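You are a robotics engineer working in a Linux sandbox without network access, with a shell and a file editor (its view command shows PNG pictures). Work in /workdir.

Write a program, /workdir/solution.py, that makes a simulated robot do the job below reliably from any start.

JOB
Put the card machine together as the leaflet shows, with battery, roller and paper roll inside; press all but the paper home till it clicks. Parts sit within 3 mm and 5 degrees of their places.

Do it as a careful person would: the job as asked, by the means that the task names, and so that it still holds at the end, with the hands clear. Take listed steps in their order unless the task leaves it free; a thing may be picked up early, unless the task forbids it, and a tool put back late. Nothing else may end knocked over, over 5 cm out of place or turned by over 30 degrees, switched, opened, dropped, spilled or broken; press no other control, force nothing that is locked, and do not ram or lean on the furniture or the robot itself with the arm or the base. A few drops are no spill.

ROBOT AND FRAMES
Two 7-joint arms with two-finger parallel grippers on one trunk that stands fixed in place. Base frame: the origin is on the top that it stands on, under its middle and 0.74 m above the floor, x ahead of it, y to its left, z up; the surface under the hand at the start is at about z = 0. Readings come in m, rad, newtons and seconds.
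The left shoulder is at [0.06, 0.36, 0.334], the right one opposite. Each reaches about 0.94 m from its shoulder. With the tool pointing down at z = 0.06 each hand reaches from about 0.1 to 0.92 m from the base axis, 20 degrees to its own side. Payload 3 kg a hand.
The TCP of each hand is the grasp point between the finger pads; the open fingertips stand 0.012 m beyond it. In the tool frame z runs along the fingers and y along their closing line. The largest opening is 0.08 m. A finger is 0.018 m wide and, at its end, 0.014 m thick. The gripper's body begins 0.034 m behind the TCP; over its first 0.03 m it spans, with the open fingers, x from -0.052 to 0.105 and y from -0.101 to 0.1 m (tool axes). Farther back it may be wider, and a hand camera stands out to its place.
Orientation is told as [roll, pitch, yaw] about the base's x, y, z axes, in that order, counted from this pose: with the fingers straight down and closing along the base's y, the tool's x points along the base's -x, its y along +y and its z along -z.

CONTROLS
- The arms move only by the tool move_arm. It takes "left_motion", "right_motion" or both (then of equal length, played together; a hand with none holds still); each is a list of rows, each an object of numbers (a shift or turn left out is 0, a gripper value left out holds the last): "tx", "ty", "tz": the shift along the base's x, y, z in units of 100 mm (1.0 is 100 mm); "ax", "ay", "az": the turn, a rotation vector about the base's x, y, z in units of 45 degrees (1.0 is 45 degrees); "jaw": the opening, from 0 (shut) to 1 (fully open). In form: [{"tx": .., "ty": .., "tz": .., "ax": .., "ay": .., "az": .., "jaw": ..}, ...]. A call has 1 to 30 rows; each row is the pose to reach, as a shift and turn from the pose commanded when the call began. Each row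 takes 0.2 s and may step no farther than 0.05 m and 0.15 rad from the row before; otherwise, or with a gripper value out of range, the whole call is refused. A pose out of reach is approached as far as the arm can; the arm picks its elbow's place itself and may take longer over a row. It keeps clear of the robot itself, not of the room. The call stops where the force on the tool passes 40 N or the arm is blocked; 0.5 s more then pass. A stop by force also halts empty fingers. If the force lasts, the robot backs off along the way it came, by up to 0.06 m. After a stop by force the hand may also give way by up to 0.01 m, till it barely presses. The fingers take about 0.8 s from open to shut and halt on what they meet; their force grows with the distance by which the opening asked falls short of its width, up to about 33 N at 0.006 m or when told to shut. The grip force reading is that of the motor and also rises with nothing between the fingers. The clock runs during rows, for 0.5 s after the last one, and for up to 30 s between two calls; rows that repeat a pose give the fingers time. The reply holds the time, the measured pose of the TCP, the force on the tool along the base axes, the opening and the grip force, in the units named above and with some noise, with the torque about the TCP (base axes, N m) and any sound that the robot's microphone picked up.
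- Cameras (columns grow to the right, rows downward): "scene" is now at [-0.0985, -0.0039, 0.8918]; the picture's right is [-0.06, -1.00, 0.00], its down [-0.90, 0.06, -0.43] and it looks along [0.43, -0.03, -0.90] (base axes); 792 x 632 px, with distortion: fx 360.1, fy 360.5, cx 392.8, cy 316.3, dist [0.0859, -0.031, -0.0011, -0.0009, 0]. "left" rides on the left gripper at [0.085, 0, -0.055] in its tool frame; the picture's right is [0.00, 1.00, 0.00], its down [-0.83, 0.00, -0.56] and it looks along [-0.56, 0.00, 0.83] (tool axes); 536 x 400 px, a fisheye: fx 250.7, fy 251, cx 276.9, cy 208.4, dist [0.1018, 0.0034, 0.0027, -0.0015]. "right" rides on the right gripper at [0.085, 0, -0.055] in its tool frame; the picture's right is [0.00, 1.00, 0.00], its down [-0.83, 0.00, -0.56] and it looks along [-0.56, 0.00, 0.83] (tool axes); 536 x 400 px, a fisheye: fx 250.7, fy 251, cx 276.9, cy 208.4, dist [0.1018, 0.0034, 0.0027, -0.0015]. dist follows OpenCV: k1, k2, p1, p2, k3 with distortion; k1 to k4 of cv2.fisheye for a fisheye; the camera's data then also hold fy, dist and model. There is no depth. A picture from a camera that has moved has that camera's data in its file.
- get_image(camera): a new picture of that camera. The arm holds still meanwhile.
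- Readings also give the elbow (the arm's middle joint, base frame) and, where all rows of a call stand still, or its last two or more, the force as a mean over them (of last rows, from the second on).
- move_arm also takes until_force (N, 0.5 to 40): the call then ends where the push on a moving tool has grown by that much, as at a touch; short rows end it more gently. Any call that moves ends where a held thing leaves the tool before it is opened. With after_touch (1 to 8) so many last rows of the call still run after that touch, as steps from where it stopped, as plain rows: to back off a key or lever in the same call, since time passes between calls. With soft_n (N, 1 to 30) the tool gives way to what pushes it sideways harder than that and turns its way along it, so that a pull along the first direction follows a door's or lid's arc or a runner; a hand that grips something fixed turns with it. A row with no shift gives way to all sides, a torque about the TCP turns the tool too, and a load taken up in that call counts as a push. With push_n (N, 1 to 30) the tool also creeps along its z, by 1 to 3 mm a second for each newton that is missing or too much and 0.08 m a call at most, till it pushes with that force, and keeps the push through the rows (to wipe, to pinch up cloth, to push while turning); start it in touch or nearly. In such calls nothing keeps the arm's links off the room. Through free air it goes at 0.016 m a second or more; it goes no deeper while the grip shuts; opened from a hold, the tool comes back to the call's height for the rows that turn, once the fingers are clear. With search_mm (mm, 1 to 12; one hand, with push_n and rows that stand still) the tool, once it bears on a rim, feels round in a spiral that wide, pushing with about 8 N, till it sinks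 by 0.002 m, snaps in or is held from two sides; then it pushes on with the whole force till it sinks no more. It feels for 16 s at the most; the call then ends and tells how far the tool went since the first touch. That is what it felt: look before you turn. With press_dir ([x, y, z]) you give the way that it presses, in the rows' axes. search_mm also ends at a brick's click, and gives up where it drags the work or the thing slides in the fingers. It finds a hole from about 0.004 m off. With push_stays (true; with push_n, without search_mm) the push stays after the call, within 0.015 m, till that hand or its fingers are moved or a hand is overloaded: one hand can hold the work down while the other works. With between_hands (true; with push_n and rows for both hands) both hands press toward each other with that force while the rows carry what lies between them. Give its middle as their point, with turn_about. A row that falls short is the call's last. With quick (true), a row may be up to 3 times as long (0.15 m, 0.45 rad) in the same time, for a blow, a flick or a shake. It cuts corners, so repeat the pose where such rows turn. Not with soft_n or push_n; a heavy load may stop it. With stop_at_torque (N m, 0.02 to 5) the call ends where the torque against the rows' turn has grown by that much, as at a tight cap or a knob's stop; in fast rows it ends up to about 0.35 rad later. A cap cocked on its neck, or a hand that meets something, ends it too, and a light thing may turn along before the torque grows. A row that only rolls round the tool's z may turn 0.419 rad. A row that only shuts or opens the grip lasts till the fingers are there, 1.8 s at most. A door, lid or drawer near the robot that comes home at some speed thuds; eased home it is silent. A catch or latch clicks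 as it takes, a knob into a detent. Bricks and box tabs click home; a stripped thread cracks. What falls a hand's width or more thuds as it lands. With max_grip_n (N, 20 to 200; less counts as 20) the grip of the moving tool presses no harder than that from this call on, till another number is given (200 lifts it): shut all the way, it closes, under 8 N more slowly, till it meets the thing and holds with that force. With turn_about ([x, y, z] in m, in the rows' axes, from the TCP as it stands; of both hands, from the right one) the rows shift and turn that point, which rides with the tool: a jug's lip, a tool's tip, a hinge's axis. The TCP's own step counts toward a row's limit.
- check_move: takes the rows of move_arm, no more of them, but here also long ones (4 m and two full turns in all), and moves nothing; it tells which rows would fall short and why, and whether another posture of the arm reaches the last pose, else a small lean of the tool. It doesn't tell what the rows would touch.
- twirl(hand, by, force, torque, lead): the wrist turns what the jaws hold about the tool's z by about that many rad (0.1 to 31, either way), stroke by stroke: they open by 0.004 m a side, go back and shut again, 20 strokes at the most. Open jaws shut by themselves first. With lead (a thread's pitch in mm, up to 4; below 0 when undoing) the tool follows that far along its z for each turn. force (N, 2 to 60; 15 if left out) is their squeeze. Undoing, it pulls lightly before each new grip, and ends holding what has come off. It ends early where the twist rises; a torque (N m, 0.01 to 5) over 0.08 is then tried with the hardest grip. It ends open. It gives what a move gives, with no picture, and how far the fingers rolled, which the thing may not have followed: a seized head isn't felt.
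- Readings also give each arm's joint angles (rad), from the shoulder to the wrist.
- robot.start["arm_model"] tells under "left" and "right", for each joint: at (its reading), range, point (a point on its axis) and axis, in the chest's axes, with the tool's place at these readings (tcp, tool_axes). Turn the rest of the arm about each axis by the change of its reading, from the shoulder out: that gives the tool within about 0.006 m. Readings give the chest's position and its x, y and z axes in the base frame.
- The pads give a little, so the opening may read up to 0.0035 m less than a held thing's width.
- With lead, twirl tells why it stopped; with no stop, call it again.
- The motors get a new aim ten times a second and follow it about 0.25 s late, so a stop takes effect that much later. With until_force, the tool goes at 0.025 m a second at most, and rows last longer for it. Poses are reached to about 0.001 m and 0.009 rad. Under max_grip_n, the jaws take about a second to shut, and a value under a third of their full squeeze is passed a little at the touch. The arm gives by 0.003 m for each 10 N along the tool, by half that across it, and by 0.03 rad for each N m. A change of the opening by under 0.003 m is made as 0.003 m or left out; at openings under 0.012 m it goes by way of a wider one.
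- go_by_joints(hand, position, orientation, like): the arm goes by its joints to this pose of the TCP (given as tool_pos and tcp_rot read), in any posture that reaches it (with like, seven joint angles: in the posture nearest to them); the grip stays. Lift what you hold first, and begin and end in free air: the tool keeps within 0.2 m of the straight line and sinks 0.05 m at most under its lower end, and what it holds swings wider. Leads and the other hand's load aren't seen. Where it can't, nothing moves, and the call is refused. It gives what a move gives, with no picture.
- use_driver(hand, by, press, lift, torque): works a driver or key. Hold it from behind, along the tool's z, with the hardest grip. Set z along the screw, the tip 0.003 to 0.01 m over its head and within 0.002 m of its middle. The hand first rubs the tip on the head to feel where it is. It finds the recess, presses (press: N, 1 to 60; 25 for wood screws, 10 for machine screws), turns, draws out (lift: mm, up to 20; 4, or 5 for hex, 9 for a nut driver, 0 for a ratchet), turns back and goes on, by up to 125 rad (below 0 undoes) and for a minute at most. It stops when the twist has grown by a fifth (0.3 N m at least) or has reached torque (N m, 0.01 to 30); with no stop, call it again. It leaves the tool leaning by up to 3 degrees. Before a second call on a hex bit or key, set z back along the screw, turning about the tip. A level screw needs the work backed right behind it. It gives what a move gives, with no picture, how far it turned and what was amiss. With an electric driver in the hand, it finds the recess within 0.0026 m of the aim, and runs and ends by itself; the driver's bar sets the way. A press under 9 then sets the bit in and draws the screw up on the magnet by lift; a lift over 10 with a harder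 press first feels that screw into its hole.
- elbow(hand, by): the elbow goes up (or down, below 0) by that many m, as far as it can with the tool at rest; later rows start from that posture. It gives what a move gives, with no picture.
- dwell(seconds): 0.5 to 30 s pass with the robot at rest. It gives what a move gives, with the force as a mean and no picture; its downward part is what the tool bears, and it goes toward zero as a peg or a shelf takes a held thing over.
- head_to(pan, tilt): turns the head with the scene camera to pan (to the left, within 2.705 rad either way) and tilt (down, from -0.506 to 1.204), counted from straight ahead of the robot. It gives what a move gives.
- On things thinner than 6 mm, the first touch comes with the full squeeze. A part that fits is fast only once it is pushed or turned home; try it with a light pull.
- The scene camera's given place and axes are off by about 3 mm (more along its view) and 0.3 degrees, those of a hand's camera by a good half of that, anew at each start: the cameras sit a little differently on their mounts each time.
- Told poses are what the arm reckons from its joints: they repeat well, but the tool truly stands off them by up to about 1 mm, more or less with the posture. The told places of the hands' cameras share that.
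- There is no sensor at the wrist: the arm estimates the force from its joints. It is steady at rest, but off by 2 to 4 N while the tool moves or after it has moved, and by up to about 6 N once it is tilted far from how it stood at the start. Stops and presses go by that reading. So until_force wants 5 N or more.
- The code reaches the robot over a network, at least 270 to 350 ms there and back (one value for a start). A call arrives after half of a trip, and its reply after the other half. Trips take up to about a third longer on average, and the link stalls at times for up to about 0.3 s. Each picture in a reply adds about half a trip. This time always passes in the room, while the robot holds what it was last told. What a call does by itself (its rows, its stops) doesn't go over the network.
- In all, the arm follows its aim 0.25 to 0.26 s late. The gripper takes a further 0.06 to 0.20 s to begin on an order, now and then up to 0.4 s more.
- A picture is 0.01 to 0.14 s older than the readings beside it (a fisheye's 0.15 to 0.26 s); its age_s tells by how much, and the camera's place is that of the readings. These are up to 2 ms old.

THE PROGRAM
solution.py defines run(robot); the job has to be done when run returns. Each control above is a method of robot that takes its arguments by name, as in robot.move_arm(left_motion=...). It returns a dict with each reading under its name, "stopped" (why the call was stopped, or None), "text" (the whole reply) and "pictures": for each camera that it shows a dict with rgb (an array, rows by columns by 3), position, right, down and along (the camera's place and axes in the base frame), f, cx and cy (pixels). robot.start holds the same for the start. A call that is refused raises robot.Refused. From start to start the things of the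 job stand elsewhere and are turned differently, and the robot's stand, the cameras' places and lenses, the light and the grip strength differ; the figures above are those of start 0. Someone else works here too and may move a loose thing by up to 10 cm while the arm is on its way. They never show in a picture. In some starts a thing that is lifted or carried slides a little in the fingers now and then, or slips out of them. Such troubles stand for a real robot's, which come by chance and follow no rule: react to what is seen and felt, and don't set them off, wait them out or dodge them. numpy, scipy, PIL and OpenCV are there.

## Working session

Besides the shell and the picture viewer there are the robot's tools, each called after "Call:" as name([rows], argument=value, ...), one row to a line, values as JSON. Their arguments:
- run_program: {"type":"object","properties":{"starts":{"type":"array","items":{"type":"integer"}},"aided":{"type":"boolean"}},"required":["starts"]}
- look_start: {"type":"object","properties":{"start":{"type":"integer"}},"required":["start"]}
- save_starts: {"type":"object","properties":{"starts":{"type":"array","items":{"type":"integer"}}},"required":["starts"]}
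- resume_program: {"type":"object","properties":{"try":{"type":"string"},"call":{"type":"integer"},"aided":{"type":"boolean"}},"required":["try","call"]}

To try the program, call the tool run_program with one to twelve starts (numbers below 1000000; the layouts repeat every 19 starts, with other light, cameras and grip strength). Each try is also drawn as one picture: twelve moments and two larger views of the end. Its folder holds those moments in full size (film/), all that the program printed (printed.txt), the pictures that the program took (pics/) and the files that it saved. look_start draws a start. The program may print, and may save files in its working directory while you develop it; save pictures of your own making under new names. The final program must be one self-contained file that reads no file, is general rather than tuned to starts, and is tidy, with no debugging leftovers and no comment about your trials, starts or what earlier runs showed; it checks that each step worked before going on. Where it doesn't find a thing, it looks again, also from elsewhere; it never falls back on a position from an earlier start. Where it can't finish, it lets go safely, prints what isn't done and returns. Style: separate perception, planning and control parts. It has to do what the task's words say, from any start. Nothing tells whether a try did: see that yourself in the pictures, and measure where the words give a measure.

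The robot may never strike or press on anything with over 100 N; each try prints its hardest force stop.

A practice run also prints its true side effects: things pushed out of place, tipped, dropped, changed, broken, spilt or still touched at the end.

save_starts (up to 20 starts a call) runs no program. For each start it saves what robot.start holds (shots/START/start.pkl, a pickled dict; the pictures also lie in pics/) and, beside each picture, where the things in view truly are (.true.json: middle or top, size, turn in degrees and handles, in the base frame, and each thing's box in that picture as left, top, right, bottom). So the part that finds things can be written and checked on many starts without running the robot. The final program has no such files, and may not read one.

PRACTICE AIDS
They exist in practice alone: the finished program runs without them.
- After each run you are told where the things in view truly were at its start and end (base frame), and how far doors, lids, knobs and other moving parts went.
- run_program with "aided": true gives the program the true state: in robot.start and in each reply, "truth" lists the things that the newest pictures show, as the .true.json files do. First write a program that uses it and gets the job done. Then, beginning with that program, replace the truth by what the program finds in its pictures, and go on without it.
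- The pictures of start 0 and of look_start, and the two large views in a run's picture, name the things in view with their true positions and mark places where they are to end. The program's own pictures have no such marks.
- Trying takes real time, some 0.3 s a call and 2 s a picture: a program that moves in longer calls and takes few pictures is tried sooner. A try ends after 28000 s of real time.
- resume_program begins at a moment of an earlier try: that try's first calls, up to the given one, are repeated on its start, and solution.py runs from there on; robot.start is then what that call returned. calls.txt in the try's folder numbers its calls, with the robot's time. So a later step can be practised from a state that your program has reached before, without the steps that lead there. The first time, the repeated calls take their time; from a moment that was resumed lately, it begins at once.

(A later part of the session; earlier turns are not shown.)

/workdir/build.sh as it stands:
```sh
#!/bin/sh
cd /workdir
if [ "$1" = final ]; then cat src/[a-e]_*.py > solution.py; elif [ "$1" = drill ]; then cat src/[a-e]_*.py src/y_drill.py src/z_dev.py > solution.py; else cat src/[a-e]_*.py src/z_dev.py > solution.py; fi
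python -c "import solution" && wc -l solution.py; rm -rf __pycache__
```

```bash
cd /workdir && cat src/c_find.py; cat src/y_drill.py src/z_dev.py
```

```text
# How far a first guess may be off: shifts along, then turns about, the thing's own axes.
ON_TABLE = (0.01, 0.01, 0.0002, 0.002, 0.002, 0.15)
FIRST_SIGHT = (0.008, 0.008, 0.005, 0.006, 0.006, 0.03)
IN_NEST = (0.002, 0.002, 0.002, 0.006, 0.006, 0.03)
IN_FINGERS = (0.005, 0.002, 0.003, 0.005, 0.1, 0.02)
IN_SEAT = (0.003, 0.003, 0.002, 0.05, 0.05, 0.05)
ANYHOW = (0.02, 0.02, 0.02, 0.4, 0.4, 0.4)

FOUND = 0.2             # least merit of a thing that was searched for
BORNE_OUT = 0.5         # least merit of a fit
PLAIN = 0.75            # merit of a fit that leaves no doubt
FEW_VOTES = 30          # outline points that may agree by mere chance
BOLDEST_FIRST = [COVER, KEYPAD, SCREEN, BATTERY, SHIELD, PAPER, ROLLER]


@dataclass
class World:
    """What has been seen so far."""
    machine: np.ndarray = None
    rest: np.ndarray = None
    leaflet: np.ndarray = None
    loose: dict = field(default_factory=dict)       # part: pose
    fallen: set = field(default_factory=set)        # loose parts that may lie any way up
    seated: list = field(default_factory=list)
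    assembly: list = field(default_factory=MACHINE.copy)

    def seat(self, part):
        self.loose.pop(part, None)
        self.seated.append(part)
        self.assembly += [Solid((solid.corners + part.seat) / MM, solid.colour, solid.traced and not part.round)
                          for solid in part.shape]

    def ground(self, place):
        """The point of the table or a fixture right below a place."""
        fall = min(solid.hit(transform(inverse(pose), place), -Z[None])[0]
                   for shape, pose in self.fixtures() for solid in shape)
        return place - min(fall, place[2]) * Z

    def drop(self, part, pose):
        """Expect a part below the pose from which it fell."""
        self.loose[part] = make_pose(self.ground(pose[:3, 3]) + part.size[2] / 2 * Z, heading(pose) * Z)
        self.fallen.add(part)

    def shift(self, error):
        self.rest, self.leaflet = (pose if pose is None else error @ pose for pose in (self.rest, self.leaflet))
        self.loose = {part: error @ pose for part, pose in self.loose.items()}

    def seat_pose(self, part, height=0.0):
        return self.machine @ make_pose(part.seat + height * Z)

    def nearly_home(self, part):
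        """Whether a loose part lies in its seat, so that it only needs pressing."""
        return is_near(part, self.seat_pose(part), self.loose[part], 0.003, 0.08)

    def tipped(self, part):
        """Whether a loose part is known not to lie the right way up."""
        return part in self.loose and rolled_upright(part, self.loose[part])[2, 2] < 0.9

    def backdrop(self):
        return [(LEAFLET_ROOM, self.leaflet)] if self.leaflet is not None else []

    def fixtures(self):
        return [thing for thing in ((self.assembly, self.machine), (REST, self.rest)) if thing[1] is not None]

    def seated_parts(self):
        return [(part.shape, self.seat_pose(part)) for part in self.seated]

    def scene(self, without=None):
        others = [(part.shape, pose) for part, pose in self.loose.items() if part is not without]
        return self.backdrop() + self.fixtures() + others


def heading(pose):
    return np.arctan2(pose[1, 0], pose[0, 0])


def headings(place, degrees):
    return [make_pose(place, np.radians(yaw) * Z) for yaw in degrees]


def right_way_round(view, shape, match, scene):
    """A match, or the same turned by half a turn if the fine markings on the thing clearly say so."""
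    turned = fit([view], shape, match.pose @ make_pose(turn=np.pi * Z), scene, ON_TABLE, (3, 2))
    again = fit([view], shape, turned.pose @ make_pose(turn=np.pi * Z), scene, ON_TABLE, (3, 2))
    match = max(match, again, key=lambda match: match.votes)
    return turned if turned.votes > 1.25 * match.votes + 10 else match


def find_flat(finder, shape, poses, reach, scene=()):
    """The best of some rough poses on the table, refined."""
    view, rough = finder.view, finder.best(shape, poses, reach)
    if rough.merit < FOUND / 2:
        return Match(rough.pose, 0.0)
    fine = fit([view], shape, rough.pose, [*scene], ON_TABLE, (8, 4, 2) if view.fisheye else (3, 2))
    if view.fisheye and fine.merit > FOUND:
        fine = right_way_round(view, shape, fine, [*scene])
    return Match(fine.pose, rough.merit * fine.merit)


def find_leaflet(view, world):
    finder = Finder(view, [], [], 3)
    for spot in finder.spots(WHITE, 0.03, 0.25, 1):
        rough = finder.best(LEAFLET, headings(spot * [1, 1, 0] - 0.06 * X, range(-32, 33, 4)), 0.12)
        turned = [rough.pose @ pose for pose in headings((0, 0, 0), range(-4, 5, 2))]
        match = find_flat(finder, LEAFLET, turned, 0.03)
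        if match.merit > FOUND / 3:         # most of it shows beyond the bench, where nothing counts
            world.leaflet = match.pose


def find_fixtures(view, world):
    """Find the machine by its green board, and the grey rest near it."""
    finder = Finder(view, world.backdrop(), [], 1)
    machine = best_of(find_flat(finder, MACHINE, headings(spot * [1, 1, 0], range(0, 360, 10)), 0.02)
                      for spot in finder.spots(GREEN, 0.02, 0.05, 2))
    if machine.merit < 2 * FOUND:
        return
    world.machine = machine.pose
    finder.explain(MACHINE, machine.pose)
    rest = best_of(find_flat(finder, REST, [make_pose(spot * [1, 1, 0], machine.pose[:3, :3])], 0.03)
                   for spot in finder.spots(GREY, 0.003, 0.09, 2))
    if rest.merit > FOUND:
        world.rest = rest.pose


def finder_for(view, world):
    return Finder(view, world.backdrop(), world.fixtures(), 2 if view.fisheye else 1)


def spots_of(finder, part, count):
    return finder.spots(part.shape[0].colour, part.size[2] / 2, np.sqrt(part.size[0] * part.size[1]), count)


def find_upright(finder, part, expected, scene):
    """The best match of a part that lies on the table the right way up."""
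    if expected is not None and finder.view.fisheye:
        match = fit([finder.view], part.shape, expected, scene, ON_TABLE, (12, 6, 3, 2))
        if match.merit > PLAIN and match.votes > FEW_VOTES:
            return right_way_round(finder.view, part.shape, match, scene)
    matches = [find_flat(finder, part.shape, headings(spot, range(0, 180 if part.round else 360, 15)), 0.03, scene)
               for spot in spots_of(finder, part, 5)]
    for match in matches:
        if expected is not None and distance(match.pose, expected) > 0.13:
            match.merit /= 2
    return best_of(matches)


def find_parts(view, world, wanted=PARTS):
    """Note where the upright loose parts in this view lie.  Gives the merit of each one found.

    What is known of a part that is not wanted gives way only to a clear sighting close to it.
    """
    finder, merits, found = finder_for(view, world), {}, []
    for part in (part for part in BOLDEST_FIRST if part not in world.seated):
        match = find_upright(finder, part, world.loose.get(part), world.backdrop() + found)
        if match.merit > FOUND:
            finder.explain(part.shape, match.pose)
            found.append((part.shape, match.pose))
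            if (part in wanted or match.merit > BORNE_OUT) and not world.tipped(part):
                merits[part], world.loose[part] = match.merit, match.pose
    return merits


def freedom_of(part, freedom):
    """A round part's turn about its own axis does not show."""
    return np.array(freedom) * [1, 1, 1, 1, 0.001 if part.round else 1, 1]


def attitudes(part):
    """Poses of a part on the table with each of its faces, edges and corners down."""
    ups = [Z, Z + Y / 2, Y] if part.round else [up for up in itertools.product((-1, 0, 1), repeat=3) if any(up)]
    for up in ups:
        turn = Rotation.from_euler("zy", [-np.arctan2(up[1], up[0]), -np.arccos(unit(np.array(up))[2])])
        yield make_pose(-turn.apply(part.corners)[:, 2].min() * Z, turn.as_matrix())


def rolled_upright(part, pose):
    """The same pose, but for a lying cylinder with its own z on top."""
    if not part.round or abs(pose[2, 1]) > 0.7:
        return pose
    sideways = unit(np.cross(pose[:3, 1], Z))
    return make_pose(pose[:3, 3], np.transpose([sideways, pose[:3, 1], np.cross(sideways, pose[:3, 1])]))


def rough_tumbled(view, part, world, ground):
    """Likely rough poses of a part that lies any way up: on some ground, or else where its colour stands out."""
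    finder, expected = finder_for(view, world), world.loose[part][:3, 3]
    for other in set(world.loose) - {part}:
        finder.explain(other.shape, world.loose[other])
    if ground is None:
        near = (spot for spot in spots_of(finder, part, 8) if np.linalg.norm(spot - expected) < 0.15)
        ground = next(near, expected) * [1, 1, 0]
    around = headings(ground, range(0, 360, 20))
    matches = [finder.best(part.shape, [pose @ attitude for pose in around], 0.035) for attitude in attitudes(part)]
    return [match.pose for match in sorted(matches, key=lambda match: -match.merit)[:8]]


def fit_laid_flat(views, part, pose, scene):
    """Fit the nearest pose in which a part lies flat on the table."""
    turn = rolled_upright(part, pose)[:3, :3]
    upward = np.abs(turn[2]) == np.abs(turn[2]).max()
    turn = Rotation.align_vectors([Z], [turn @ (upward * turn[2])])[0].as_matrix() @ turn
    flat = make_pose([*pose[:2, 3], -(part.corners @ turn[2]).min()], turn)
    freedom = [*np.where(upward, ON_TABLE[2], ON_TABLE[0]), *np.where(upward, ON_TABLE[5], ON_TABLE[3])]
    return fit(views, part.shape, flat, scene, freedom, (6, 3, 2))


def fit_any_way_up(views, part, world, ground):
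    """Matches of a part that lies flat or leans on something, but sinks into nothing."""
    freedom, scene, starts = freedom_of(part, ANYHOW), world.scene(part), []
    supports = Obstacles(scene)
    for view in views:
        for rough in [world.loose[part]] + rough_tumbled(view, part, world, ground):
            sight = rough[:3, 3] - view.eye
            for rise in np.arange(0, 0.065, 0.012):
                starts.append(shifted(rough, sight * rise / sight[2]))
                if not touches(part, starts[-1], supports):
                    break
    matches = sorted((fit(views, part.shape, start, [], freedom, (12, 6, 3)) for start in starts),
                     key=lambda match: -match.votes)
    flips = [0 * X] if part.round else np.pi * np.array([0 * X, X, Y, Z])
    for rough, flip in itertools.product(matches[:4], flips):
        free = fit(views, part.shape, rough.pose @ make_pose(turn=flip), scene, freedom, (5, 3, 2))
        flat = fit_laid_flat(views, part, free.pose, scene)
        flat.votes *= 1.2           # it is the likelier one, and has less freedom to suit the pictures
        for match, slack in ((free, 0.004), (flat, 0.0015)):
            corners = transform(match.pose, part.corners)
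            if min(corners[:, 2].min(), supports.distance(corners)) > -slack:
                yield match


def fit_tumbled(views, part, world):
    """The pose of a part that may lie any way up, also on the machine, from views at different places."""
    best = Match(world.loose[part], 0.0, FEW_VOTES)
    tops = [world.ground(transform(world.machine, mm(x, 0, 100))) for x in (5, -55, 62)]
    for ground in [None] + [top for top in tops if np.linalg.norm(top - best.pose[:3, 3]) < 0.12]:
        best = max([best, *fit_any_way_up(views, part, world, ground)], key=lambda match: match.votes)
        if best.merit > PLAIN:
            break
    return best


def fit_held(view, part, guess, scene):
    """The pose of the part between the fingers, in which it may have slid or swung."""
    freedom = freedom_of(part, IN_FINGERS)
    match = fit([view], part.shape, guess, scene, freedom / 4, (3, 2, 2))
    if match.merit > 0.85:
        return match
    swings = [0] if part.round else [0, -0.2, 0.2, -0.45, 0.45]
    slid = best_of(fit([view], part.shape, guess @ make_pose(mm(x, 0, z), swing * Y), scene, freedom, (8, 4, 2))
                   for x in (0, -6, 6) for z in (0, -6) for swing in swings)
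    slid = fit([view], part.shape, slid.pose, scene, freedom, (3, 2))
    return slid if slid.merit > match.merit + 0.08 else match


def fit_seated(view, part, seat, world):
    """The pose of a part that should lie in its seat."""
    neighbours = [(other.shape, seat @ make_pose(other.seat - part.seat)) for other in world.seated]
    return fit([view], part.shape, seat, neighbours, freedom_of(part, IN_SEAT))


def is_near(part, seat, pose, shift, turn):
    relative = (inverse(seat) @ pose)[:3, :3]
    angle = np.arccos(min(abs(relative[1, 1]), 1)) if part.round else Rotation.from_matrix(relative).magnitude()
    return distance(seat, pose) < shift and angle < turn


def mean_pose(poses):
    poses = np.array(poses)
    return make_pose(poses[:, :3, 3].mean(axis=0), Rotation.from_matrix(poses[:, :3, :3]).mean().as_matrix())


def levelled(pose):
    return make_pose(pose[:3, 3] * [1, 1, 0], heading(pose) * Z)


def calibrate(cameras, sightings):
    """The machine's true pose and a hand camera's correction, from sightings half a turn apart."""
    machine = levelled(mean_pose(sightings))
    return machine, mean_pose([inverse(camera) @ machine @ inverse(seen) @ camera
                               for camera, seen in zip(cameras, sightings)])




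# ---- practice drill: let some parts fall on purpose to exercise the recovery (not part of the final program) ----
plain_insert = Job.insert
def drill_insert(job, arm):
    if not hasattr(job, 'drill'):
        job.rng = np.random.default_rng(int(abs(job.robot.start['left_tool_pos'][0] * 1e4)) + int(job.robot.start['pictures']['scene']['rgb'].sum() % 9973))
        job.drill = [PARTS[i] for i in job.rng.choice(7, 3, replace=False)]
    part, rng = arm.hold.part, job.rng
    if part not in job.drill: return plain_insert(job, arm)
    job.drill.remove(part)
    share = rng.choice([rng.uniform(0, 1), rng.uniform(.6, 1)])
    goal = arm.stance.copy(); goal[:2] += share * (job.world.seat_pose(part)[:2, 3] - goal[:2]); goal[2] = rng.uniform(.075, .1) + (part is COVER) * .02
    tilted = goal.copy(); tilted[4] = rng.choice([-1, 1]) * rng.uniform(0, .85); tilted[3] = rng.uniform(-.35, .35) * part.round; tilted[2] += .02
    ob = Obstacles(job.world.scene(part))
    job.travel(arm, [g for g in (tilted, goal, raised(goal, .03)) if ob.clearance(arm.points(), [g]) > .008])
    pose = arm.tool @ arm.hold.pose
    arm.hold = None
    step = np.r_[rng.normal(0, .008, 2), 0, 0, 0, 0]
    arm.send(arm.stance, [arm.stance + step, arm.stance + 2 * step], FULLY_OPEN)
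    job.world.drop(part, pose)
    raise Setback("DRILL")
Job.insert = drill_insert


# ---- development logging (not part of the final program) ----
import pickle, time, traceback, sys
np.set_printoptions(suppress=True, linewidth=200, precision=2)
import builtins
LOG = []
def print(*a):
    line = ' '.join(map(str, a)); LOG.append(line)
    if not line.startswith(' ') and not line.endswith('is in.'): builtins.print(line)
def six(p): return np.r_[p[:3, 3] * 1000, np.degrees(Rotation.from_matrix(p[:3, :3]).as_euler('xyz'))]
class Spy:
    def __init__(s, robot):
        s.robot, s.start, s.Refused, s.n = robot, robot.start, robot.Refused, 0
        s.log = [('start', {}, s.strip(robot.start))]; s.truth = {}
    def strip(s, rep):
        rep = dict(rep); rep['pictures'] = {c: {k: v for k, v in p.items() if k != 'rgb'} for c, p in (rep.get('pictures') or {}).items()}
        return rep
    def __getattr__(s, name):
        def call(**kw):
            s.n += 1
            try: rep = getattr(s.robot, name)(**kw)
            except s.Refused as e:
                print(f'  #{s.n} REFUSED', name, e); s.log.append((name, kw, None)); raise
            s.log.append((name, kw, s.strip(rep)))
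            for t in rep.get('truth') or []: s.truth[t['name']] = t
            h = 'left' if 'left_motion' in kw or kw.get('hand') == 'left' else 'right'
            if name == 'check_move':
                if 'short' in rep['text']: print(f'  #{s.n} check', rep['text'][:260].replace('\n', ' '))
            elif name in ('move_arm', 'go_by_joints'):
                odd = {k: v for k, v in rep.items() if k not in ('stopped', 'stops so far', 'text', 't', 'truth', 'pictures', 'chest position', 'chest axes', 'head pan, tilt') and not k.startswith(('left_', 'right_')) and 'allow' not in k}
                if rep['stopped'] or odd or 'push_n' in kw:
                    print(f'  #{s.n} t{rep["t"]}', h, {k: v for k, v in kw.items() if 'motion' not in k and k not in ('like', 'position', 'orientation')}, rep[h + '_tool_pos'], rep[h + '_tcp_rot'], 'F', rep[h + '_contact_force'], 'gap', rep[h + '_finger_gap'], 'TOUCH' if 'as much as was asked' in str(rep['stopped']) else str(rep['stopped'])[:170], odd or '')
            return rep
        return call
def after(owner, name, say):
    old = getattr(owner, name) if owner else globals()[name]
    def new(*a, **k):
        r = old(*a, **k); say(r, *a); return r
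    setattr(owner, name, new) if owner else globals().__setitem__(name, new)
def true(part):
    t = [t for n, t in SPY.truth.items() if n.endswith(part.name)]
    return (t[0]['centre'], (t[0]['yaw'] + 270) % 360 - 180, t[0]['tilt']) if t else ''
after(None, 'find_parts', lambda r, v, w, *a: print(f'  #{SPY.n} found', ' '.join(f'{p.name[:3] if p is not COVER else "cov"}:{m:.2f}@{w.loose[p][0,3]*1e3:.0f},{w.loose[p][1,3]*1e3:.0f},{np.degrees(heading(w.loose[p])):.0f}' for p, m in r.items())))
after(None, 'calibrate', lambda r, *a: print('  calib', six(r[0]), six(r[1])))
after(None, 'fit_tumbled', lambda r, v, part, *a: print(f'  #{SPY.n} tumbled', six(r.pose).round(1), 'tilt', round(np.degrees(np.arccos(min(r.pose[2, 2], 1)))), round(r.merit, 2), r.votes, true(part)))
after(None, 'fit_seated', lambda r, v, part, seat, w: print(f'  #{SPY.n} seated', six(inverse(seat) @ r.pose), round(r.merit, 2), true(part)))
after(Job, 'choose_grasp', lambda r, j, part: print(f'  #{SPY.n} no grasp') if r is None else print(f'  #{SPY.n} grasp', part.name, r[0].side, r[1].stance * [1e3, 1e3, 1e3, 57.3, 57.3, 57.3], f'open {r[1].opening:.3f} cost {r[1].cost:.1f} legs {len(r[2])}', true(part)))
after(Job, 'look_at_hold', lambda r, j, arm: print(f'  #{SPY.n} hold', six(tool_pose(np.zeros(6)) @ arm.hold.pose), round(r[1], 2)))
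after(Job, 'seat_in', lambda r, j, v, part, pose: print(f'      rel', six(inverse(r) @ pose), 'mach', six(inverse(j.world.seat_pose(part)) @ r)))
plain_run = run
after(Job, '__init__', lambda r, j, *a: globals().__setitem__('JOB', j))
def run(robot):
    global SPY
    SPY = Spy(robot); t0 = time.process_time()
    try: plain_run(SPY)
    except Exception: print(traceback.format_exc())
    print('cpu', round(time.process_time() - t0), 'calls', SPY.n)
    open('dev.txt', 'w').write('\n'.join(LOG) + '\n')
    pickle.dump(SPY.log, open('log.pkl', 'wb'))
```

```bash
cd /workdir && ./build.sh drill && cat src/a_shapes.py
```

```text
1781 solution.py
"""Assemble the card machine as its leaflet shows.

The file has five parts: the shapes of the things, perception (fitting those
shapes to pictures), planning (grasps and paths), control (driving one arm)
and the job itself.  Lengths are in metres, except in the tables of shapes,
which are in millimetres.  A pose is a 4 x 4 matrix.
"""
import itertools
from contextlib import suppress
from dataclasses import dataclass, field, replace
from functools import cached_property

import cv2
import numpy as np
from scipy.spatial import ConvexHull
from scipy.spatial.transform import Rotation

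MM = 0.001
X, Y, Z = np.eye(3)


# ============================================================================
# Shapes
# ============================================================================

def make_pose(position=(0, 0, 0), turn=(0, 0, 0)):
    """Pose from a position and a rotation vector or matrix."""
    pose = np.eye(4)
    turn = np.array(turn, float)
    pose[:3, :3] = turn if turn.ndim == 2 else Rotation.from_rotvec(turn).as_matrix()
    pose[:3, 3] = position
    return pose


def inverse(pose):
    return make_pose(-pose[:3, :3].T @ pose[:3, 3], pose[:3, :3].T)


def transform(pose, points):
    return np.asarray(points) @ pose[:3, :3].T + pose[:3, 3]


def shifted(pose, shift):
    return make_pose(pose[:3, 3] + shift, pose[:3, :3])


def distance(pose, other):
    return np.linalg.norm(pose[:3, 3] - other[:3, 3])


def unit(vectors):
    return vectors / np.maximum(np.linalg.norm(vectors, axis=-1, keepdims=True), 1e-12)


def wrap(angle):
    return (angle + np.pi) % (2 * np.pi) - np.pi


TABLE, WHITE, BLACK, GREY, BLUE, YELLOW, RED, GREEN, LIME, STEEL = range(10)
PALE = 10       # an upright white face, which may take on the colour of the table


class Solid:
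    """A convex piece of one colour, given by its corners in millimetres."""

    def __init__(self, corners, colour, traced=True):
        self.corners = np.array(corners, float) * MM
        self.colour = colour
        self.traced = traced          # whether its outline is used for fitting

    @cached_property
    def planes(self):
        return np.unique(ConvexHull(self.corners).equations.round(7), axis=0)

    def gap(self, points):
        """Lower bound of the distance of each point; below zero inside."""
        return (points @ self.planes[:, :3].T + self.planes[:, 3]).max(axis=-1)

    def hit(self, origin, rays):
        """Distance along each unit ray to the solid, infinite for a miss."""
        depth = np.full(len(rays), np.inf)
        sight = unit(self.corners - origin)
        axis = unit(sight.mean(axis=0))
        cone = (sight @ axis).min()
        near = np.flatnonzero(rays @ axis >= (cone if cone > 0 else -1))
        slope = rays[near] @ self.planes[:, :3].T + 1e-12
        reach = -(self.planes[:, :3] @ origin + self.planes[:, 3]) / slope
        enter = np.where(slope < 0, reach, 0).max(axis=1)
        leave = np.where(slope > 0, reach, np.inf).min(axis=1)
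        depth[near] = np.where(enter < leave, enter, np.inf)
        return depth


def box(xs, ys, zs, colour, traced=True):
    return Solid(list(itertools.product(xs, ys, zs)), colour, traced)


def shell(size, radius, colour):
    """A centred box whose upper and upright edges are rounded."""
    a, b, c = np.array(size) / 2 - radius
    quarter = np.linspace(0, np.pi / 2, 4)
    levels = [(radius, -c - radius)] + [(radius * np.cos(e), c + radius * np.sin(e)) for e in quarter]
    return Solid([(i * (a + r * np.cos(t)), j * (b + r * np.sin(t)), z)
                  for r, z in levels for t in quarter for i in (-1, 1) for j in (-1, 1)], colour)


def rod(radius, ys, colour):
    """A cylinder along y."""
    around = np.linspace(0, 2 * np.pi, 32, endpoint=False)
    return Solid([(radius * np.cos(t), y, radius * np.sin(t)) for t in around for y in ys], colour)


def post(x, y, radius, zs, colour):
    """A rough upright cylinder."""
    around = np.linspace(0, 2 * np.pi, 12, endpoint=False)
    return Solid([(x + radius * np.cos(t), y + radius * np.sin(t), z) for t in around for z in zs],
                 colour, traced=False)


def prism(profile, ys, colour, traced=True):
    """A profile in x and z, drawn out along y."""
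    return Solid([(x, y, z) for x, z in profile for y in ys], colour, traced)


@dataclass(frozen=True, eq=False)
class Part:
    """A loose part.  Its frame is at its middle and parallel to the machine's when seated."""
    name: str
    shape: list
    handles: list           # pieces to grip, each with the axes across which it can be; the whole part first
    seat: np.ndarray        # its middle in the machine's frame
    pinch: np.ndarray       # where the TCP belongs, in the part's frame
    entry: float            # height over the seat from which it can touch the machine
    round: bool = False     # a cylinder along y
    clicks: bool = True
    floor: float = 0.017    # how high over the table the fingertips meet the machine
    let_go: float = 0.0     # height over the seat at which the fingers must leave it

    @cached_property
    def corners(self):
        return self.handles[0][0].corners

    @cached_property
    def size(self):
        return np.ptp(self.corners, axis=0)


def mm(*values):
    return np.array(values, float) * MM


def keys():
    front_row = {-1: GREEN, 0: YELLOW, 1: RED}
    return [box(-25.8 + 11.83 * row + np.array([-4.7, 4.7]), 17 * column + np.array([-7.1, 7.1]),
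                (10, 11.3), front_row[column] if row == 0 else BLACK)
            for row in range(5) for column in (-1, 0, 1)]


def block(name, body, markings, **facts):
    return Part(name, [body] + markings, [(body, "xyz")], **facts)


def roll(name, radius, length, shape, **facts):
    ends = (-length / 2, length / 2)
    waist = box((-radius, radius), ends, (-3, 0), WHITE)
    return Part(name, shape, [(rod(radius, ends, WHITE), "y"), (waist, "x")], round=True, floor=0.025, **facts)


def hood(name, **facts):
    """Two side walls and the upper half of a back wall."""
    side = [(-30, -22), (30, -22), (30, 22), (8, 22), (-30, 2.2)]
    spans = [(-33.5, -31.1), (31.1, 33.5)]
    walls = [prism(side, ys, BLACK) for ys in spans] + [box((27.2, 30), (-31.1, 31.1), (-0.5, 22), BLACK)]
    handles = [(prism(side, (-33.5, 33.5), BLACK), "y"), *zip(walls, "yyx")]
    for ys in spans:
        handles += [(box((-30, 30), ys, (-22, 2.2), BLACK), "x"), (box((8, 30), ys, (-22, 22), BLACK), "z")]
    return Part(name, walls, handles, **facts)


BATTERY = block("battery", shell((50, 36, 12), 1.0, YELLOW), [box((18.1, 25.2), (-14, 14), (5.9, 6.15), RED)],
                seat=mm(-56, 0, 26), pinch=mm(0, 0, 11), entry=0.003, floor=0.0233)
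KEYPAD = block("keypad", shell((72.1, 60, 20.3), 3.2, BLUE), keys(),
               seat=mm(-56, 0, 26.7), pinch=mm(0, 0, 8), entry=0.016)
SCREEN = block("screen", shell((52, 60, 20.2), 3.1, BLUE),
               [box((-12.9, 21.9), (-24.9, 24.9), (10, 10.2), BLACK), box((-21.1, -16.7), (-12, 12), (10, 10.25), LIME)],
               seat=mm(7, 0, 26.6), pinch=mm(0, 0, 6), entry=0.020)
ROLLER = roll("roller", 4.5, 58, [rod(4.5, (-23, 23), BLACK), rod(4.5, (-29, -23), WHITE), rod(4.5, (23, 29), WHITE)],
              seat=mm(45, 0, 24.5), pinch=mm(0, 0, 10), entry=0.007, let_go=0.005)
PAPER = roll("paper roll", 15, 57, [rod(15, (-28.5, 28.5), WHITE), rod(6, (-28.7, 28.7), BLACK)],
             seat=mm(72, 0, 35), pinch=mm(0, 0, 5), entry=0.009, clicks=False)
COVER = block("printer cover", shell((58, 71, 40), 3.5, WHITE),
              [box((-20.4, -17.2), (-29, 29), (19.9, 20.2), BLACK),
               box((-17.2, -14.2), (-29, 29), (20, 21.2), WHITE, traced=False)],
              seat=mm(63, 0, 36.5), pinch=mm(0, 0, 10), entry=0.034)
SHIELD = hood("privacy shield", seat=mm(-52, 0, 38), pinch=mm(6, 0, 8), entry=0.021)
PARTS = [BATTERY, KEYPAD, SCREEN, ROLLER, PAPER, COVER, SHIELD]      # in the leaflet's order

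# The body in its nest: origin on the table under its middle, x toward the printer.
MACHINE = [
    box((-100, 100), (-60, 60), (1, 5.1), GREY),
    box((-97.5, 97.5), (-40.5, 40.5), (5, 12), GREY, traced=False),
    box((-93, 93), (-36, 36), (12, 16), BLACK, traced=False),
    box((-89, -23), (-27, 27), (16, 20), BLACK, traced=False),
    box((37, 55), (-32.5, 32.5), (16, 20), BLACK, traced=False),
    box((37, 55), (-32.5, -21), (20, 26), BLACK, traced=False),
    box((37, 55), (21, 32.5), (20, 26), BLACK, traced=False),
    box((55, 89), (-32.5, 32.5), (16, 26), BLACK, traced=False),
    box((-16, 30), (-27, 27), (16, 20), GREEN, traced=False),
    box((-5.1, 9.2), (6, 20.2), (20, 20.6), BLACK),
    box((-8, 1.1), (-11.1, -2), (20, 20.6), BLACK),
    box((19.15, 24.15), (-16.15, 16.15), (20, 21), WHITE),
] + [box((-37.3, -32), (y - 2.1, y + 2.1), (20, 20.2), YELLOW) for y in (-7.05, 0, 7.05)]

# The fixed rest beside the nest, with room for the saddles on it.
REST = [box((-50, 50), (-45, 45), (0, 3), GREY), box((-46, -26), (-27, 27), (3, 14), GREY, traced=False),
        box((11, 42), (-26, 26), (3, 7), GREY, traced=False)]

# The leaflet leans back: origin under the middle of its lower edge, x away from the reader.
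LEAFLET = [prism([(0, 0), (145, 265), (149, 263), (4, 0)], (-210, 210), WHITE)]
LEAFLET_ROOM = [prism([(-3, 0), (140, 268), (155, 268), (196, 0)], (-212, 212), WHITE)]

# The part of the table where things can lie, as spans of x and y in the base frame.
BENCH = mm((-40, 700), (-535, 535))

# The camera mast and the feet of the arms, in the base frame.
MAST = [post(0, 0, 51, (0, 46), BLACK), post(0, 0, 41, (46, 85), BLACK),
        box((-60, 76), (-25, 25), (85, 112), BLACK, traced=False),
        prism([(-60, 110), (25, 110), (-15, 400), (-70, 400)], (-15, 15), BLACK, traced=False)]
FEET = [solid for y in (-360, 360) for solid in (
    post(60, y, 78, (0, 340), WHITE), box((-95, 70), (y - 100, y + 100), (0, 60), WHITE, traced=False))]

# The room round each arm's foot and shoulder that the robot keeps its hands out of.
ARM_ROOM = [post(60, y, radius, zs, WHITE) for y in (-360, 360) for radius, zs in ((103, (0, 260)), (155, (260, 420)))]

# For each joint of an arm, half the length of its housing and the housing's radius.
KNUCKLES = mm((0, 70), (75, 70), (0, 75), (70, 70), (0, 125), (75, 70), (40, 80))

# One finger with its pad's face at y = 0, and the gripper's body, in the tool frame.
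FINGER = [box((-9, 9), (0, 9.5), (-7, 10), BLACK), box((-9, 9), (9.5, 14.5), (-7, 10), STEEL),
          Solid([(x, y, z) for x in (-10, 10)
                 for y, z in ((8, -7), (14.5, -7), (27, -22), (27, -36), (11, -36))], STEEL, traced=False)]
PALM = [box((-24, 24), (-102, 102), (-100, -36), STEEL, traced=False)]


def gripper(tool, gap):
    """The gripper as a list of (shape, pose)."""
    return [(FINGER, tool @ make_pose(gap / 2 * Y)), (FINGER, tool @ make_pose(-gap / 2 * Y, np.pi * Z)),
            (PALM, tool)]


def limbs(model, angles, chest):
    """The links of an arm at these joint angles, as a shape in the base frame."""
    ball = unit(np.array(list(itertools.product((-1, 0, 1), repeat=3)), float))
    pose, knuckles = make_pose(chest), []
    for at, angle, point, axis, (length, radius) in zip(
            model["at"], angles, np.array(model["point"]), np.array(model["axis"]), KNUCKLES):
        knuckles.append(np.vstack([transform(pose, point + end * axis) + radius * ball for end in (-length, length)]))
        pose = pose @ make_pose(point, (angle - at) * axis) @ make_pose(-point)
    tool = pose @ make_pose(model["tcp"], np.transpose(model["tool_axes"]))
    knuckles.append(transform(tool, box((-52, 110), (-102, 102), (-100, 12), WHITE).corners))
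    return [Solid(np.vstack(ends) / MM, WHITE, traced=False) for ends in zip(knuckles, knuckles[1:])]


def tool_pose(stance):
    """Pose of the tool from a stance: x, y, z, roll, pitch, yaw."""
    return make_pose(stance[:3], Rotation.from_euler("xyz", stance[3:]).as_matrix() * [-1, 1, -1])


def stance_of(tool, near_yaw):
    """The stance of a tool pose, its yaw counted on from near_yaw."""
    roll, pitch, yaw = Rotation.from_matrix(tool[:3, :3] * [-1, 1, -1]).as_euler("xyz")
    return np.array([*tool[:3, 3], roll, pitch, near_yaw + wrap(yaw - near_yaw)])
```

Call:
run_program(starts=[38,40,42,44,49,50,52,53,54,55,56,46], aided=true)

```text
start 38: the program ran to its end; ended at 1061 s after 364 calls; force stops 0; side effects: none; picture: runs/014_start38/film.png
truly, at the start (base frame, m): thermal paper roll middle [0.2, -0.23, 0.015], turned 141.0 degrees; card machine battery middle [0.486, -0.025, 0.006], turned 48.0 degrees; card machine keypad middle [0.274, 0.236, 0.011], turned 24.0 degrees; card machine screen middle [0.463, 0.067, 0.01], turned -58.0 degrees; printer roller middle [0.379, 0.098, 0.004], turned -117.0 degrees; printer cover middle [0.303, -0.388, 0.02], turned 79.0 degrees; privacy shield middle [0.456, -0.149, 0.022], turned -89.0 degrees; leaflet middle [0.654, 0.031, 0.133], turned -93.0 degrees; card machine body middle [0.321, -0.05, 0.017], turned -90.0 degrees
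truly, at the end (base frame, m): card machine keypad middle [0.266, -0.05, 0.027], turned -90.0 degrees; card machine screen middle [0.329, -0.05, 0.026], turned -90.0 degrees; printer cover middle [0.385, -0.05, 0.036], turned -90.0 degrees; privacy shield middle [0.27, -0.05, 0.038], turned -90.0 degrees
The battery: the fingers met something on their way down.
The battery: DRILL.
The screen: DRILL.
The screen: the arm fell short.
The privacy shield: DRILL.
The card machine is together.
cpu 394 calls 364

start 40: the program ran to its end; ended at 1400 s after 485 calls; force stops 0; side effects: none; picture: runs/014_start40/film.png
truly, at the start (base frame, m): thermal paper roll middle [0.462, 0.023, 0.015], turned 136.0 degrees; card machine battery middle [0.248, 0.262, 0.006], turned 53.0 degrees; card machine keypad middle [0.286, 0.445, 0.011], turned -140.0 degrees; card machine screen middle [0.371, 0.275, 0.01], turned 44.0 degrees; printer roller middle [0.466, -0.082, 0.004], turned -152.0 degrees; printer cover middle [0.411, -0.206, 0.02], turned -93.0 degrees; privacy shield middle [0.269, -0.181, 0.022], turned -172.0 degrees; leaflet middle [0.653, 0.061, 0.133], turned -90.0 degrees; card machine body middle [0.321, 0.1, 0.017], turned -90.0 degrees
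truly, at the end (base frame, m): card machine keypad middle [0.266, 0.1, 0.027], turned -90.0 degrees; card machine screen middle [0.329, 0.1, 0.026], turned -90.0 degrees; printer cover middle [0.385, 0.1, 0.036], turned -90.0 degrees; privacy shield middle [0.27, 0.1, 0.038], turned -90.0 degrees
The battery: DRILL.
The battery: it slipped out of the fingers.
The roller: DRILL.
The printer cover: DRILL.
The printer cover: it slipped out of the fingers.
The privacy shield: it slipped out of the fingers.
The card machine is together.
cpu 537 calls 485

start 42: the program ran to its end; ended at 1061 s after 385 calls; force stops 0; side effects: none; picture: runs/014_start42/film.png
truly, at the start (base frame, m): thermal paper roll middle [0.213, -0.272, 0.015], turned 24.0 degrees; card machine battery middle [0.387, 0.294, 0.006], turned 143.0 degrees; card machine keypad middle [0.09, 0.208, 0.011], turned 25.0 degrees; card machine screen middle [0.244, 0.183, 0.01], turned 179.0 degrees; printer roller middle [0.138, 0.082, 0.004], turned 62.0 degrees; printer cover middle [0.477, 0.087, 0.02], turned -29.0 degrees; privacy shield middle [0.472, -0.064, 0.022], turned -64.0 degrees; leaflet middle [0.657, 0.093, 0.133], turned -87.0 degrees; card machine body middle [0.321, 0.05, 0.017], turned -90.0 degrees
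truly, at the end (base frame, m): card machine keypad middle [0.265, 0.05, 0.027], turned -90.0 degrees; card machine screen middle [0.327, 0.05, 0.026], turned -90.0 degrees; printer cover middle [0.384, 0.05, 0.037], turned -90.0 degrees; privacy shield middle [0.269, 0.05, 0.038], turned -90.0 degrees
The battery: DRILL.
The battery: it slipped out of the fingers.
The roller: DRILL.
The privacy shield: DRILL.
The card machine is together.
cpu 341 calls 385

start 44: the program ran to its end; ended at 1234 s after 412 calls; force stops 0; side effects: none; picture: runs/014_start44/film.png
truly, at the start (base frame, m): thermal paper roll middle [0.181, -0.062, 0.015], turned -80.0 degrees; card machine battery middle [0.497, 0.028, 0.006], turned -74.0 degrees; card machine keypad middle [0.402, 0.269, 0.011], turned -123.0 degrees; card machine screen middle [0.145, 0.173, 0.01], turned -7.0 degrees; printer roller middle [0.497, -0.075, 0.004], turned -114.0 degrees; printer cover middle [0.385, -0.218, 0.02], turned 31.0 degrees; privacy shield middle [0.188, -0.218, 0.022], turned -106.0 degrees; leaflet middle [0.649, -0.073, 0.133], turned -90.0 degrees; card machine body middle [0.321, 0.05, 0.017], turned -90.0 degrees
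truly, at the end (base frame, m): card machine keypad middle [0.265, 0.05, 0.027], turned -90.0 degrees; card machine screen middle [0.328, 0.05, 0.026], turned -90.0 degrees; printer cover middle [0.384, 0.05, 0.036], turned -90.0 degrees; privacy shield middle [0.269, 0.05, 0.038], turned -90.0 degrees
The battery: DRILL.
The battery: it slipped out of the fingers.
The keypad: DRILL.
The privacy shield: DRILL.
The card machine is together.
cpu 465 calls 412

start 49: the program ran to its end; ended at 793 s after 328 calls; force stops 0; side effects: none; picture: runs/014_start49/film.png
truly, at the start (base frame, m): thermal paper roll middle [0.183, -0.256, 0.015], turned -14.0 degrees; card machine battery middle [0.087, -0.019, 0.006], turned 149.0 degrees; card machine keypad middle [0.089, 0.214, 0.011], turned -63.0 degrees; card machine screen middle [0.367, 0.134, 0.01], turned -20.0 degrees; printer roller middle [0.109, 0.023, 0.004], turned -173.0 degrees; printer cover middle [0.373, -0.289, 0.02], turned 48.0 degrees; privacy shield middle [0.416, -0.143, 0.022], turned 19.0 degrees; leaflet middle [0.581, 0.057, 0.133], turned -90.0 degrees
truly, at the end (base frame, m): thermal paper roll middle [0.183, -0.256, 0.015], turned -14.0 degrees; card machine keypad middle [0.215, 0.0, 0.027], turned -90.0 degrees; card machine screen middle [0.278, 0.0, 0.026], turned -90.0 degrees; printer roller middle [0.464, 0.182, 0.005], turned -53.0 degrees; printer cover middle [0.373, -0.289, 0.02], turned 48.0 degrees; privacy shield middle [0.416, -0.143, 0.022], turned 19.0 degrees
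The screen: DRILL.
The roller: DRILL.
The roller: no hand can get at it.
The roller: no hand can get at it.
The roller: no hand can get at it.
The roller: no hand can get at it.
The roller: no hand can get at it.
The roller: no hand can get at it.
The roller: no hand can get at it.
The roller: no hand can get at it.
The roller: no hand can get at it.
The roller: no hand can get at it.
Not done: roller, paper roll, printer cover, privacy shield.
cpu 232 calls 328

start 50: the program ran to its end; ended at 799 s after 306 calls; force stops 0; side effects: none; picture: runs/014_start50/film.png
truly, at the start (base frame, m): thermal paper roll middle [0.445, -0.135, 0.015], turned 99.0 degrees; card machine battery middle [0.344, 0.243, 0.006], turned 74.0 degrees; card machine keypad middle [0.43, 0.091, 0.011], turned 18.0 degrees; card machine screen middle [0.285, 0.138, 0.01], turned 178.0 degrees; printer roller middle [0.526, -0.279, 0.004], turned -45.0 degrees; printer cover middle [0.291, -0.335, 0.02], turned -38.0 degrees; privacy shield middle [0.078, -0.161, 0.022], turned -39.0 degrees; leaflet middle [0.591, 0.065, 0.133], turned -91.0 degrees; card machine body middle [0.271, 0.0, 0.017], turned -90.0 degrees
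truly, at the end (base frame, m): card machine keypad middle [0.216, 0.0, 0.027], turned -90.0 degrees; card machine screen middle [0.279, 0.0, 0.026], turned -90.0 degrees; printer cover middle [0.335, 0.0, 0.036], turned -90.0 degrees; privacy shield middle [0.22, 0.0, 0.038], turned -90.0 degrees
The battery: DRILL.
The paper roll: it slipped out of the fingers.
The privacy shield: DRILL.
The card machine is together.
cpu 238 calls 306

start 52: the program ran to its end; ended at 933 s after 368 calls; force stops 0; side effects: none; picture: runs/014_start52/film.png
truly, at the start (base frame, m): thermal paper roll middle [0.169, -0.038, 0.015], turned -94.0 degrees; card machine battery middle [0.471, -0.086, 0.006], turned 154.0 degrees; card machine keypad middle [0.294, 0.176, 0.011], turned 38.0 degrees; card machine screen middle [0.37, 0.067, 0.01], turned -75.0 degrees; printer roller middle [0.394, -0.433, 0.004], turned -57.0 degrees; printer cover middle [0.45, -0.317, 0.02], turned -113.0 degrees; privacy shield middle [0.154, -0.232, 0.022], turned -109.0 degrees; leaflet middle [0.646, -0.103, 0.133], turned -86.0 degrees; card machine body middle [0.321, -0.1, 0.017], turned -90.0 degrees
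truly, at the end (base frame, m): card machine keypad middle [0.265, -0.1, 0.027], turned -90.0 degrees; card machine screen middle [0.328, -0.1, 0.026], turned -90.0 degrees; printer cover middle [0.384, -0.1, 0.036], turned -90.0 degrees; privacy shield middle [0.269, -0.1, 0.038], turned -90.0 degrees; wall charger pack middle [0.398, 0.915, 0.053], turned -87.0 degrees
The battery: the fingers did not close on it squarely.
The roller: DRILL.
The paper roll: DRILL.
The printer cover: DRILL.
The card machine is together.
cpu 273 calls 368

start 53: the program ran to its end; ended at 1388 s after 485 calls; force stops 0; side effects: none; picture: runs/014_start53/film.png
truly, at the start (base frame, m): thermal paper roll middle [0.21, -0.297, 0.015], turned 86.0 degrees; card machine battery middle [0.125, -0.052, 0.006], turned -143.0 degrees; card machine keypad middle [0.256, 0.206, 0.011], turned 110.0 degrees; card machine screen middle [0.403, 0.236, 0.01], turned 72.0 degrees; printer roller middle [0.439, -0.148, 0.004], turned -153.0 degrees; printer cover middle [0.254, -0.188, 0.02], turned -79.0 degrees; privacy shield middle [0.452, -0.225, 0.022], turned 36.0 degrees; leaflet middle [0.613, 0.114, 0.133], turned -99.0 degrees; card machine body middle [0.321, 0.05, 0.017], turned -90.0 degrees
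truly, at the end (base frame, m): thermal paper roll middle [0.391, 0.05, 0.035], turned 90.0 degrees; card machine keypad middle [0.265, 0.05, 0.027], turned -90.0 degrees; card machine screen middle [0.328, 0.05, 0.026], turned -90.0 degrees; printer roller middle [0.367, 0.05, 0.025], turned -90.0 degrees; printer cover middle [0.384, 0.05, 0.036], turned -90.0 degrees; privacy shield middle [0.269, 0.05, 0.038], turned -90.0 degrees
The battery: DRILL.
The battery: it slipped out of the fingers.
The battery: it has slid too far in the fingers.
The paper roll: DRILL.
The printer cover: DRILL.
The card machine is together.
cpu 470 calls 485

start 54: the program ran to its end; ended at 1286 s after 588 calls; force stops 1, the hardest at 40 N; side effects: none; picture: runs/014_start54/film.png
truly, at the start (base frame, m): thermal paper roll middle [0.101, -0.213, 0.015], turned 30.0 degrees; card machine battery middle [0.271, 0.172, 0.006], turned -154.0 degrees; card machine keypad middle [0.232, 0.298, 0.011], turned 166.0 degrees; card machine screen middle [0.379, 0.195, 0.01], turned -1.0 degrees; printer roller middle [0.46, -0.275, 0.004], turned 91.0 degrees; printer cover middle [0.444, 0.042, 0.02], turned -108.0 degrees; privacy shield middle [0.322, -0.244, 0.022], turned 51.0 degrees; leaflet middle [0.611, 0.051, 0.133], turned -91.0 degrees
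truly, at the end (base frame, m): thermal paper roll middle [0.101, -0.213, 0.015], turned 30.0 degrees; card machine battery middle [0.213, 0.121, 0.02], turned -90.0 degrees; card machine keypad middle [0.232, 0.298, 0.011], turned 166.0 degrees; card machine screen middle [0.379, 0.198, 0.01], turned 1.0 degrees; printer roller middle [0.46, -0.275, 0.004], turned 91.0 degrees; printer cover middle [0.454, 0.057, 0.02], turned -112.0 degrees; privacy shield middle [0.322, -0.244, 0.022], turned 51.0 degrees
The battery: DRILL.
The battery: the arm was stopped on its way.
The battery: it would not go home.
The battery: it would not go home.
The battery: it would not go home.
The battery: it would not go home.
The battery: it would not go home.
The battery: it slipped out of the fingers.
The battery: it would not go home.
The battery: it would not go home.
The battery: it would not go home.
Not done: battery, keypad, screen, roller, paper roll, printer cover, privacy shield.
cpu 342 calls 588

start 55: the program ran to its end; ended at 1969 s after 686 calls; force stops 0; side effects: none; picture: runs/014_start55/film.png
truly, at the start (base frame, m): thermal paper roll middle [0.175, 0.15, 0.015], turned -106.0 degrees; card machine battery middle [0.374, 0.338, 0.006], turned -142.0 degrees; card machine keypad middle [0.195, 0.273, 0.011], turned 79.0 degrees; card machine screen middle [0.466, -0.136, 0.01], turned 176.0 degrees; printer roller middle [0.273, 0.224, 0.004], turned 51.0 degrees; printer cover middle [0.347, -0.216, 0.02], turned 169.0 degrees; privacy shield middle [0.127, -0.151, 0.022], turned -90.0 degrees; leaflet middle [0.618, 0.151, 0.133], turned -105.0 degrees; card machine body middle [0.321, 0.05, 0.017], turned -90.0 degrees
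truly, at the end (base frame, m): card machine keypad middle [0.265, 0.05, 0.027], turned -90.0 degrees; card machine screen middle [0.328, 0.05, 0.026], turned -90.0 degrees; printer cover middle [0.384, 0.05, 0.036], turned -90.0 degrees; privacy shield middle [0.269, 0.05, 0.038], turned -90.0 degrees
The battery: it has slid too far in the fingers.
The keypad: DRILL.
The printer cover: it slipped out of the fingers.
The printer cover: DRILL.
The privacy shield: DRILL.
The privacy shield: it is not where it was.
The privacy shield: it is nowhere to be seen.
The card machine is together.
cpu 663 calls 686

start 56: the program ran to its end; ended at 876 s after 333 calls; force stops 0; side effects: none; picture: runs/014_start56/film.png
truly, at the start (base frame, m): thermal paper roll middle [0.398, -0.121, 0.015], turned 39.0 degrees; card machine battery middle [0.1, -0.035, 0.006], turned 90.0 degrees; card machine keypad middle [0.336, 0.329, 0.011], turned 64.0 degrees; card machine screen middle [0.383, 0.215, 0.01], turned 51.0 degrees; printer roller middle [0.421, -0.02, 0.004], turned 14.0 degrees; printer cover middle [0.398, -0.303, 0.02], turned -114.0 degrees; privacy shield middle [0.204, -0.24, 0.022], turned 10.0 degrees; leaflet middle [0.599, 0.074, 0.133], turned -88.0 degrees; card machine body middle [0.271, 0.05, 0.017], turned -90.0 degrees
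truly, at the end (base frame, m): card machine keypad middle [0.215, 0.05, 0.027], turned -90.0 degrees; card machine screen middle [0.278, 0.05, 0.026], turned -90.0 degrees; printer cover middle [0.334, 0.05, 0.036], turned -90.0 degrees; privacy shield middle [0.219, 0.05, 0.038], turned -90.0 degrees
The battery: it slipped out of the fingers.
The keypad: DRILL.
The paper roll: DRILL.
The printer cover: DRILL.
The card machine is together.
cpu 280 calls 333

start 46: the program ran to its end; ended at 1088 s after 396 calls; force stops 0; side effects: none; picture: runs/014_start46/film.png
truly, at the start (base frame, m): thermal paper roll middle [0.089, -0.051, 0.015], turned -28.0 degrees; card machine battery middle [0.422, 0.122, 0.006], turned -17.0 degrees; card machine keypad middle [0.272, 0.286, 0.011], turned 134.0 degrees; card machine screen middle [0.397, 0.249, 0.01], turned -36.0 degrees; printer roller middle [0.355, 0.031, 0.004], turned -1.0 degrees; printer cover middle [0.409, -0.211, 0.02], turned -160.0 degrees; privacy shield middle [0.379, -0.11, 0.022], turned -158.0 degrees; leaflet middle [0.594, 0.056, 0.133], turned -82.0 degrees
truly, at the end (base frame, m): thermal paper roll middle [0.342, 0.1, 0.035], turned -90.0 degrees; card machine keypad middle [0.216, 0.1, 0.027], turned -90.0 degrees; card machine screen middle [0.279, 0.1, 0.026], turned -90.0 degrees; printer cover middle [0.335, 0.1, 0.036], turned -90.0 degrees; privacy shield middle [0.22, 0.1, 0.038], turned -90.0 degrees
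The paper roll: DRILL.
The printer cover: there is no clear way.
The privacy shield: DRILL.
The privacy shield: it slipped out of the fingers.
The card machine is together.
cpu 389 calls 396
```

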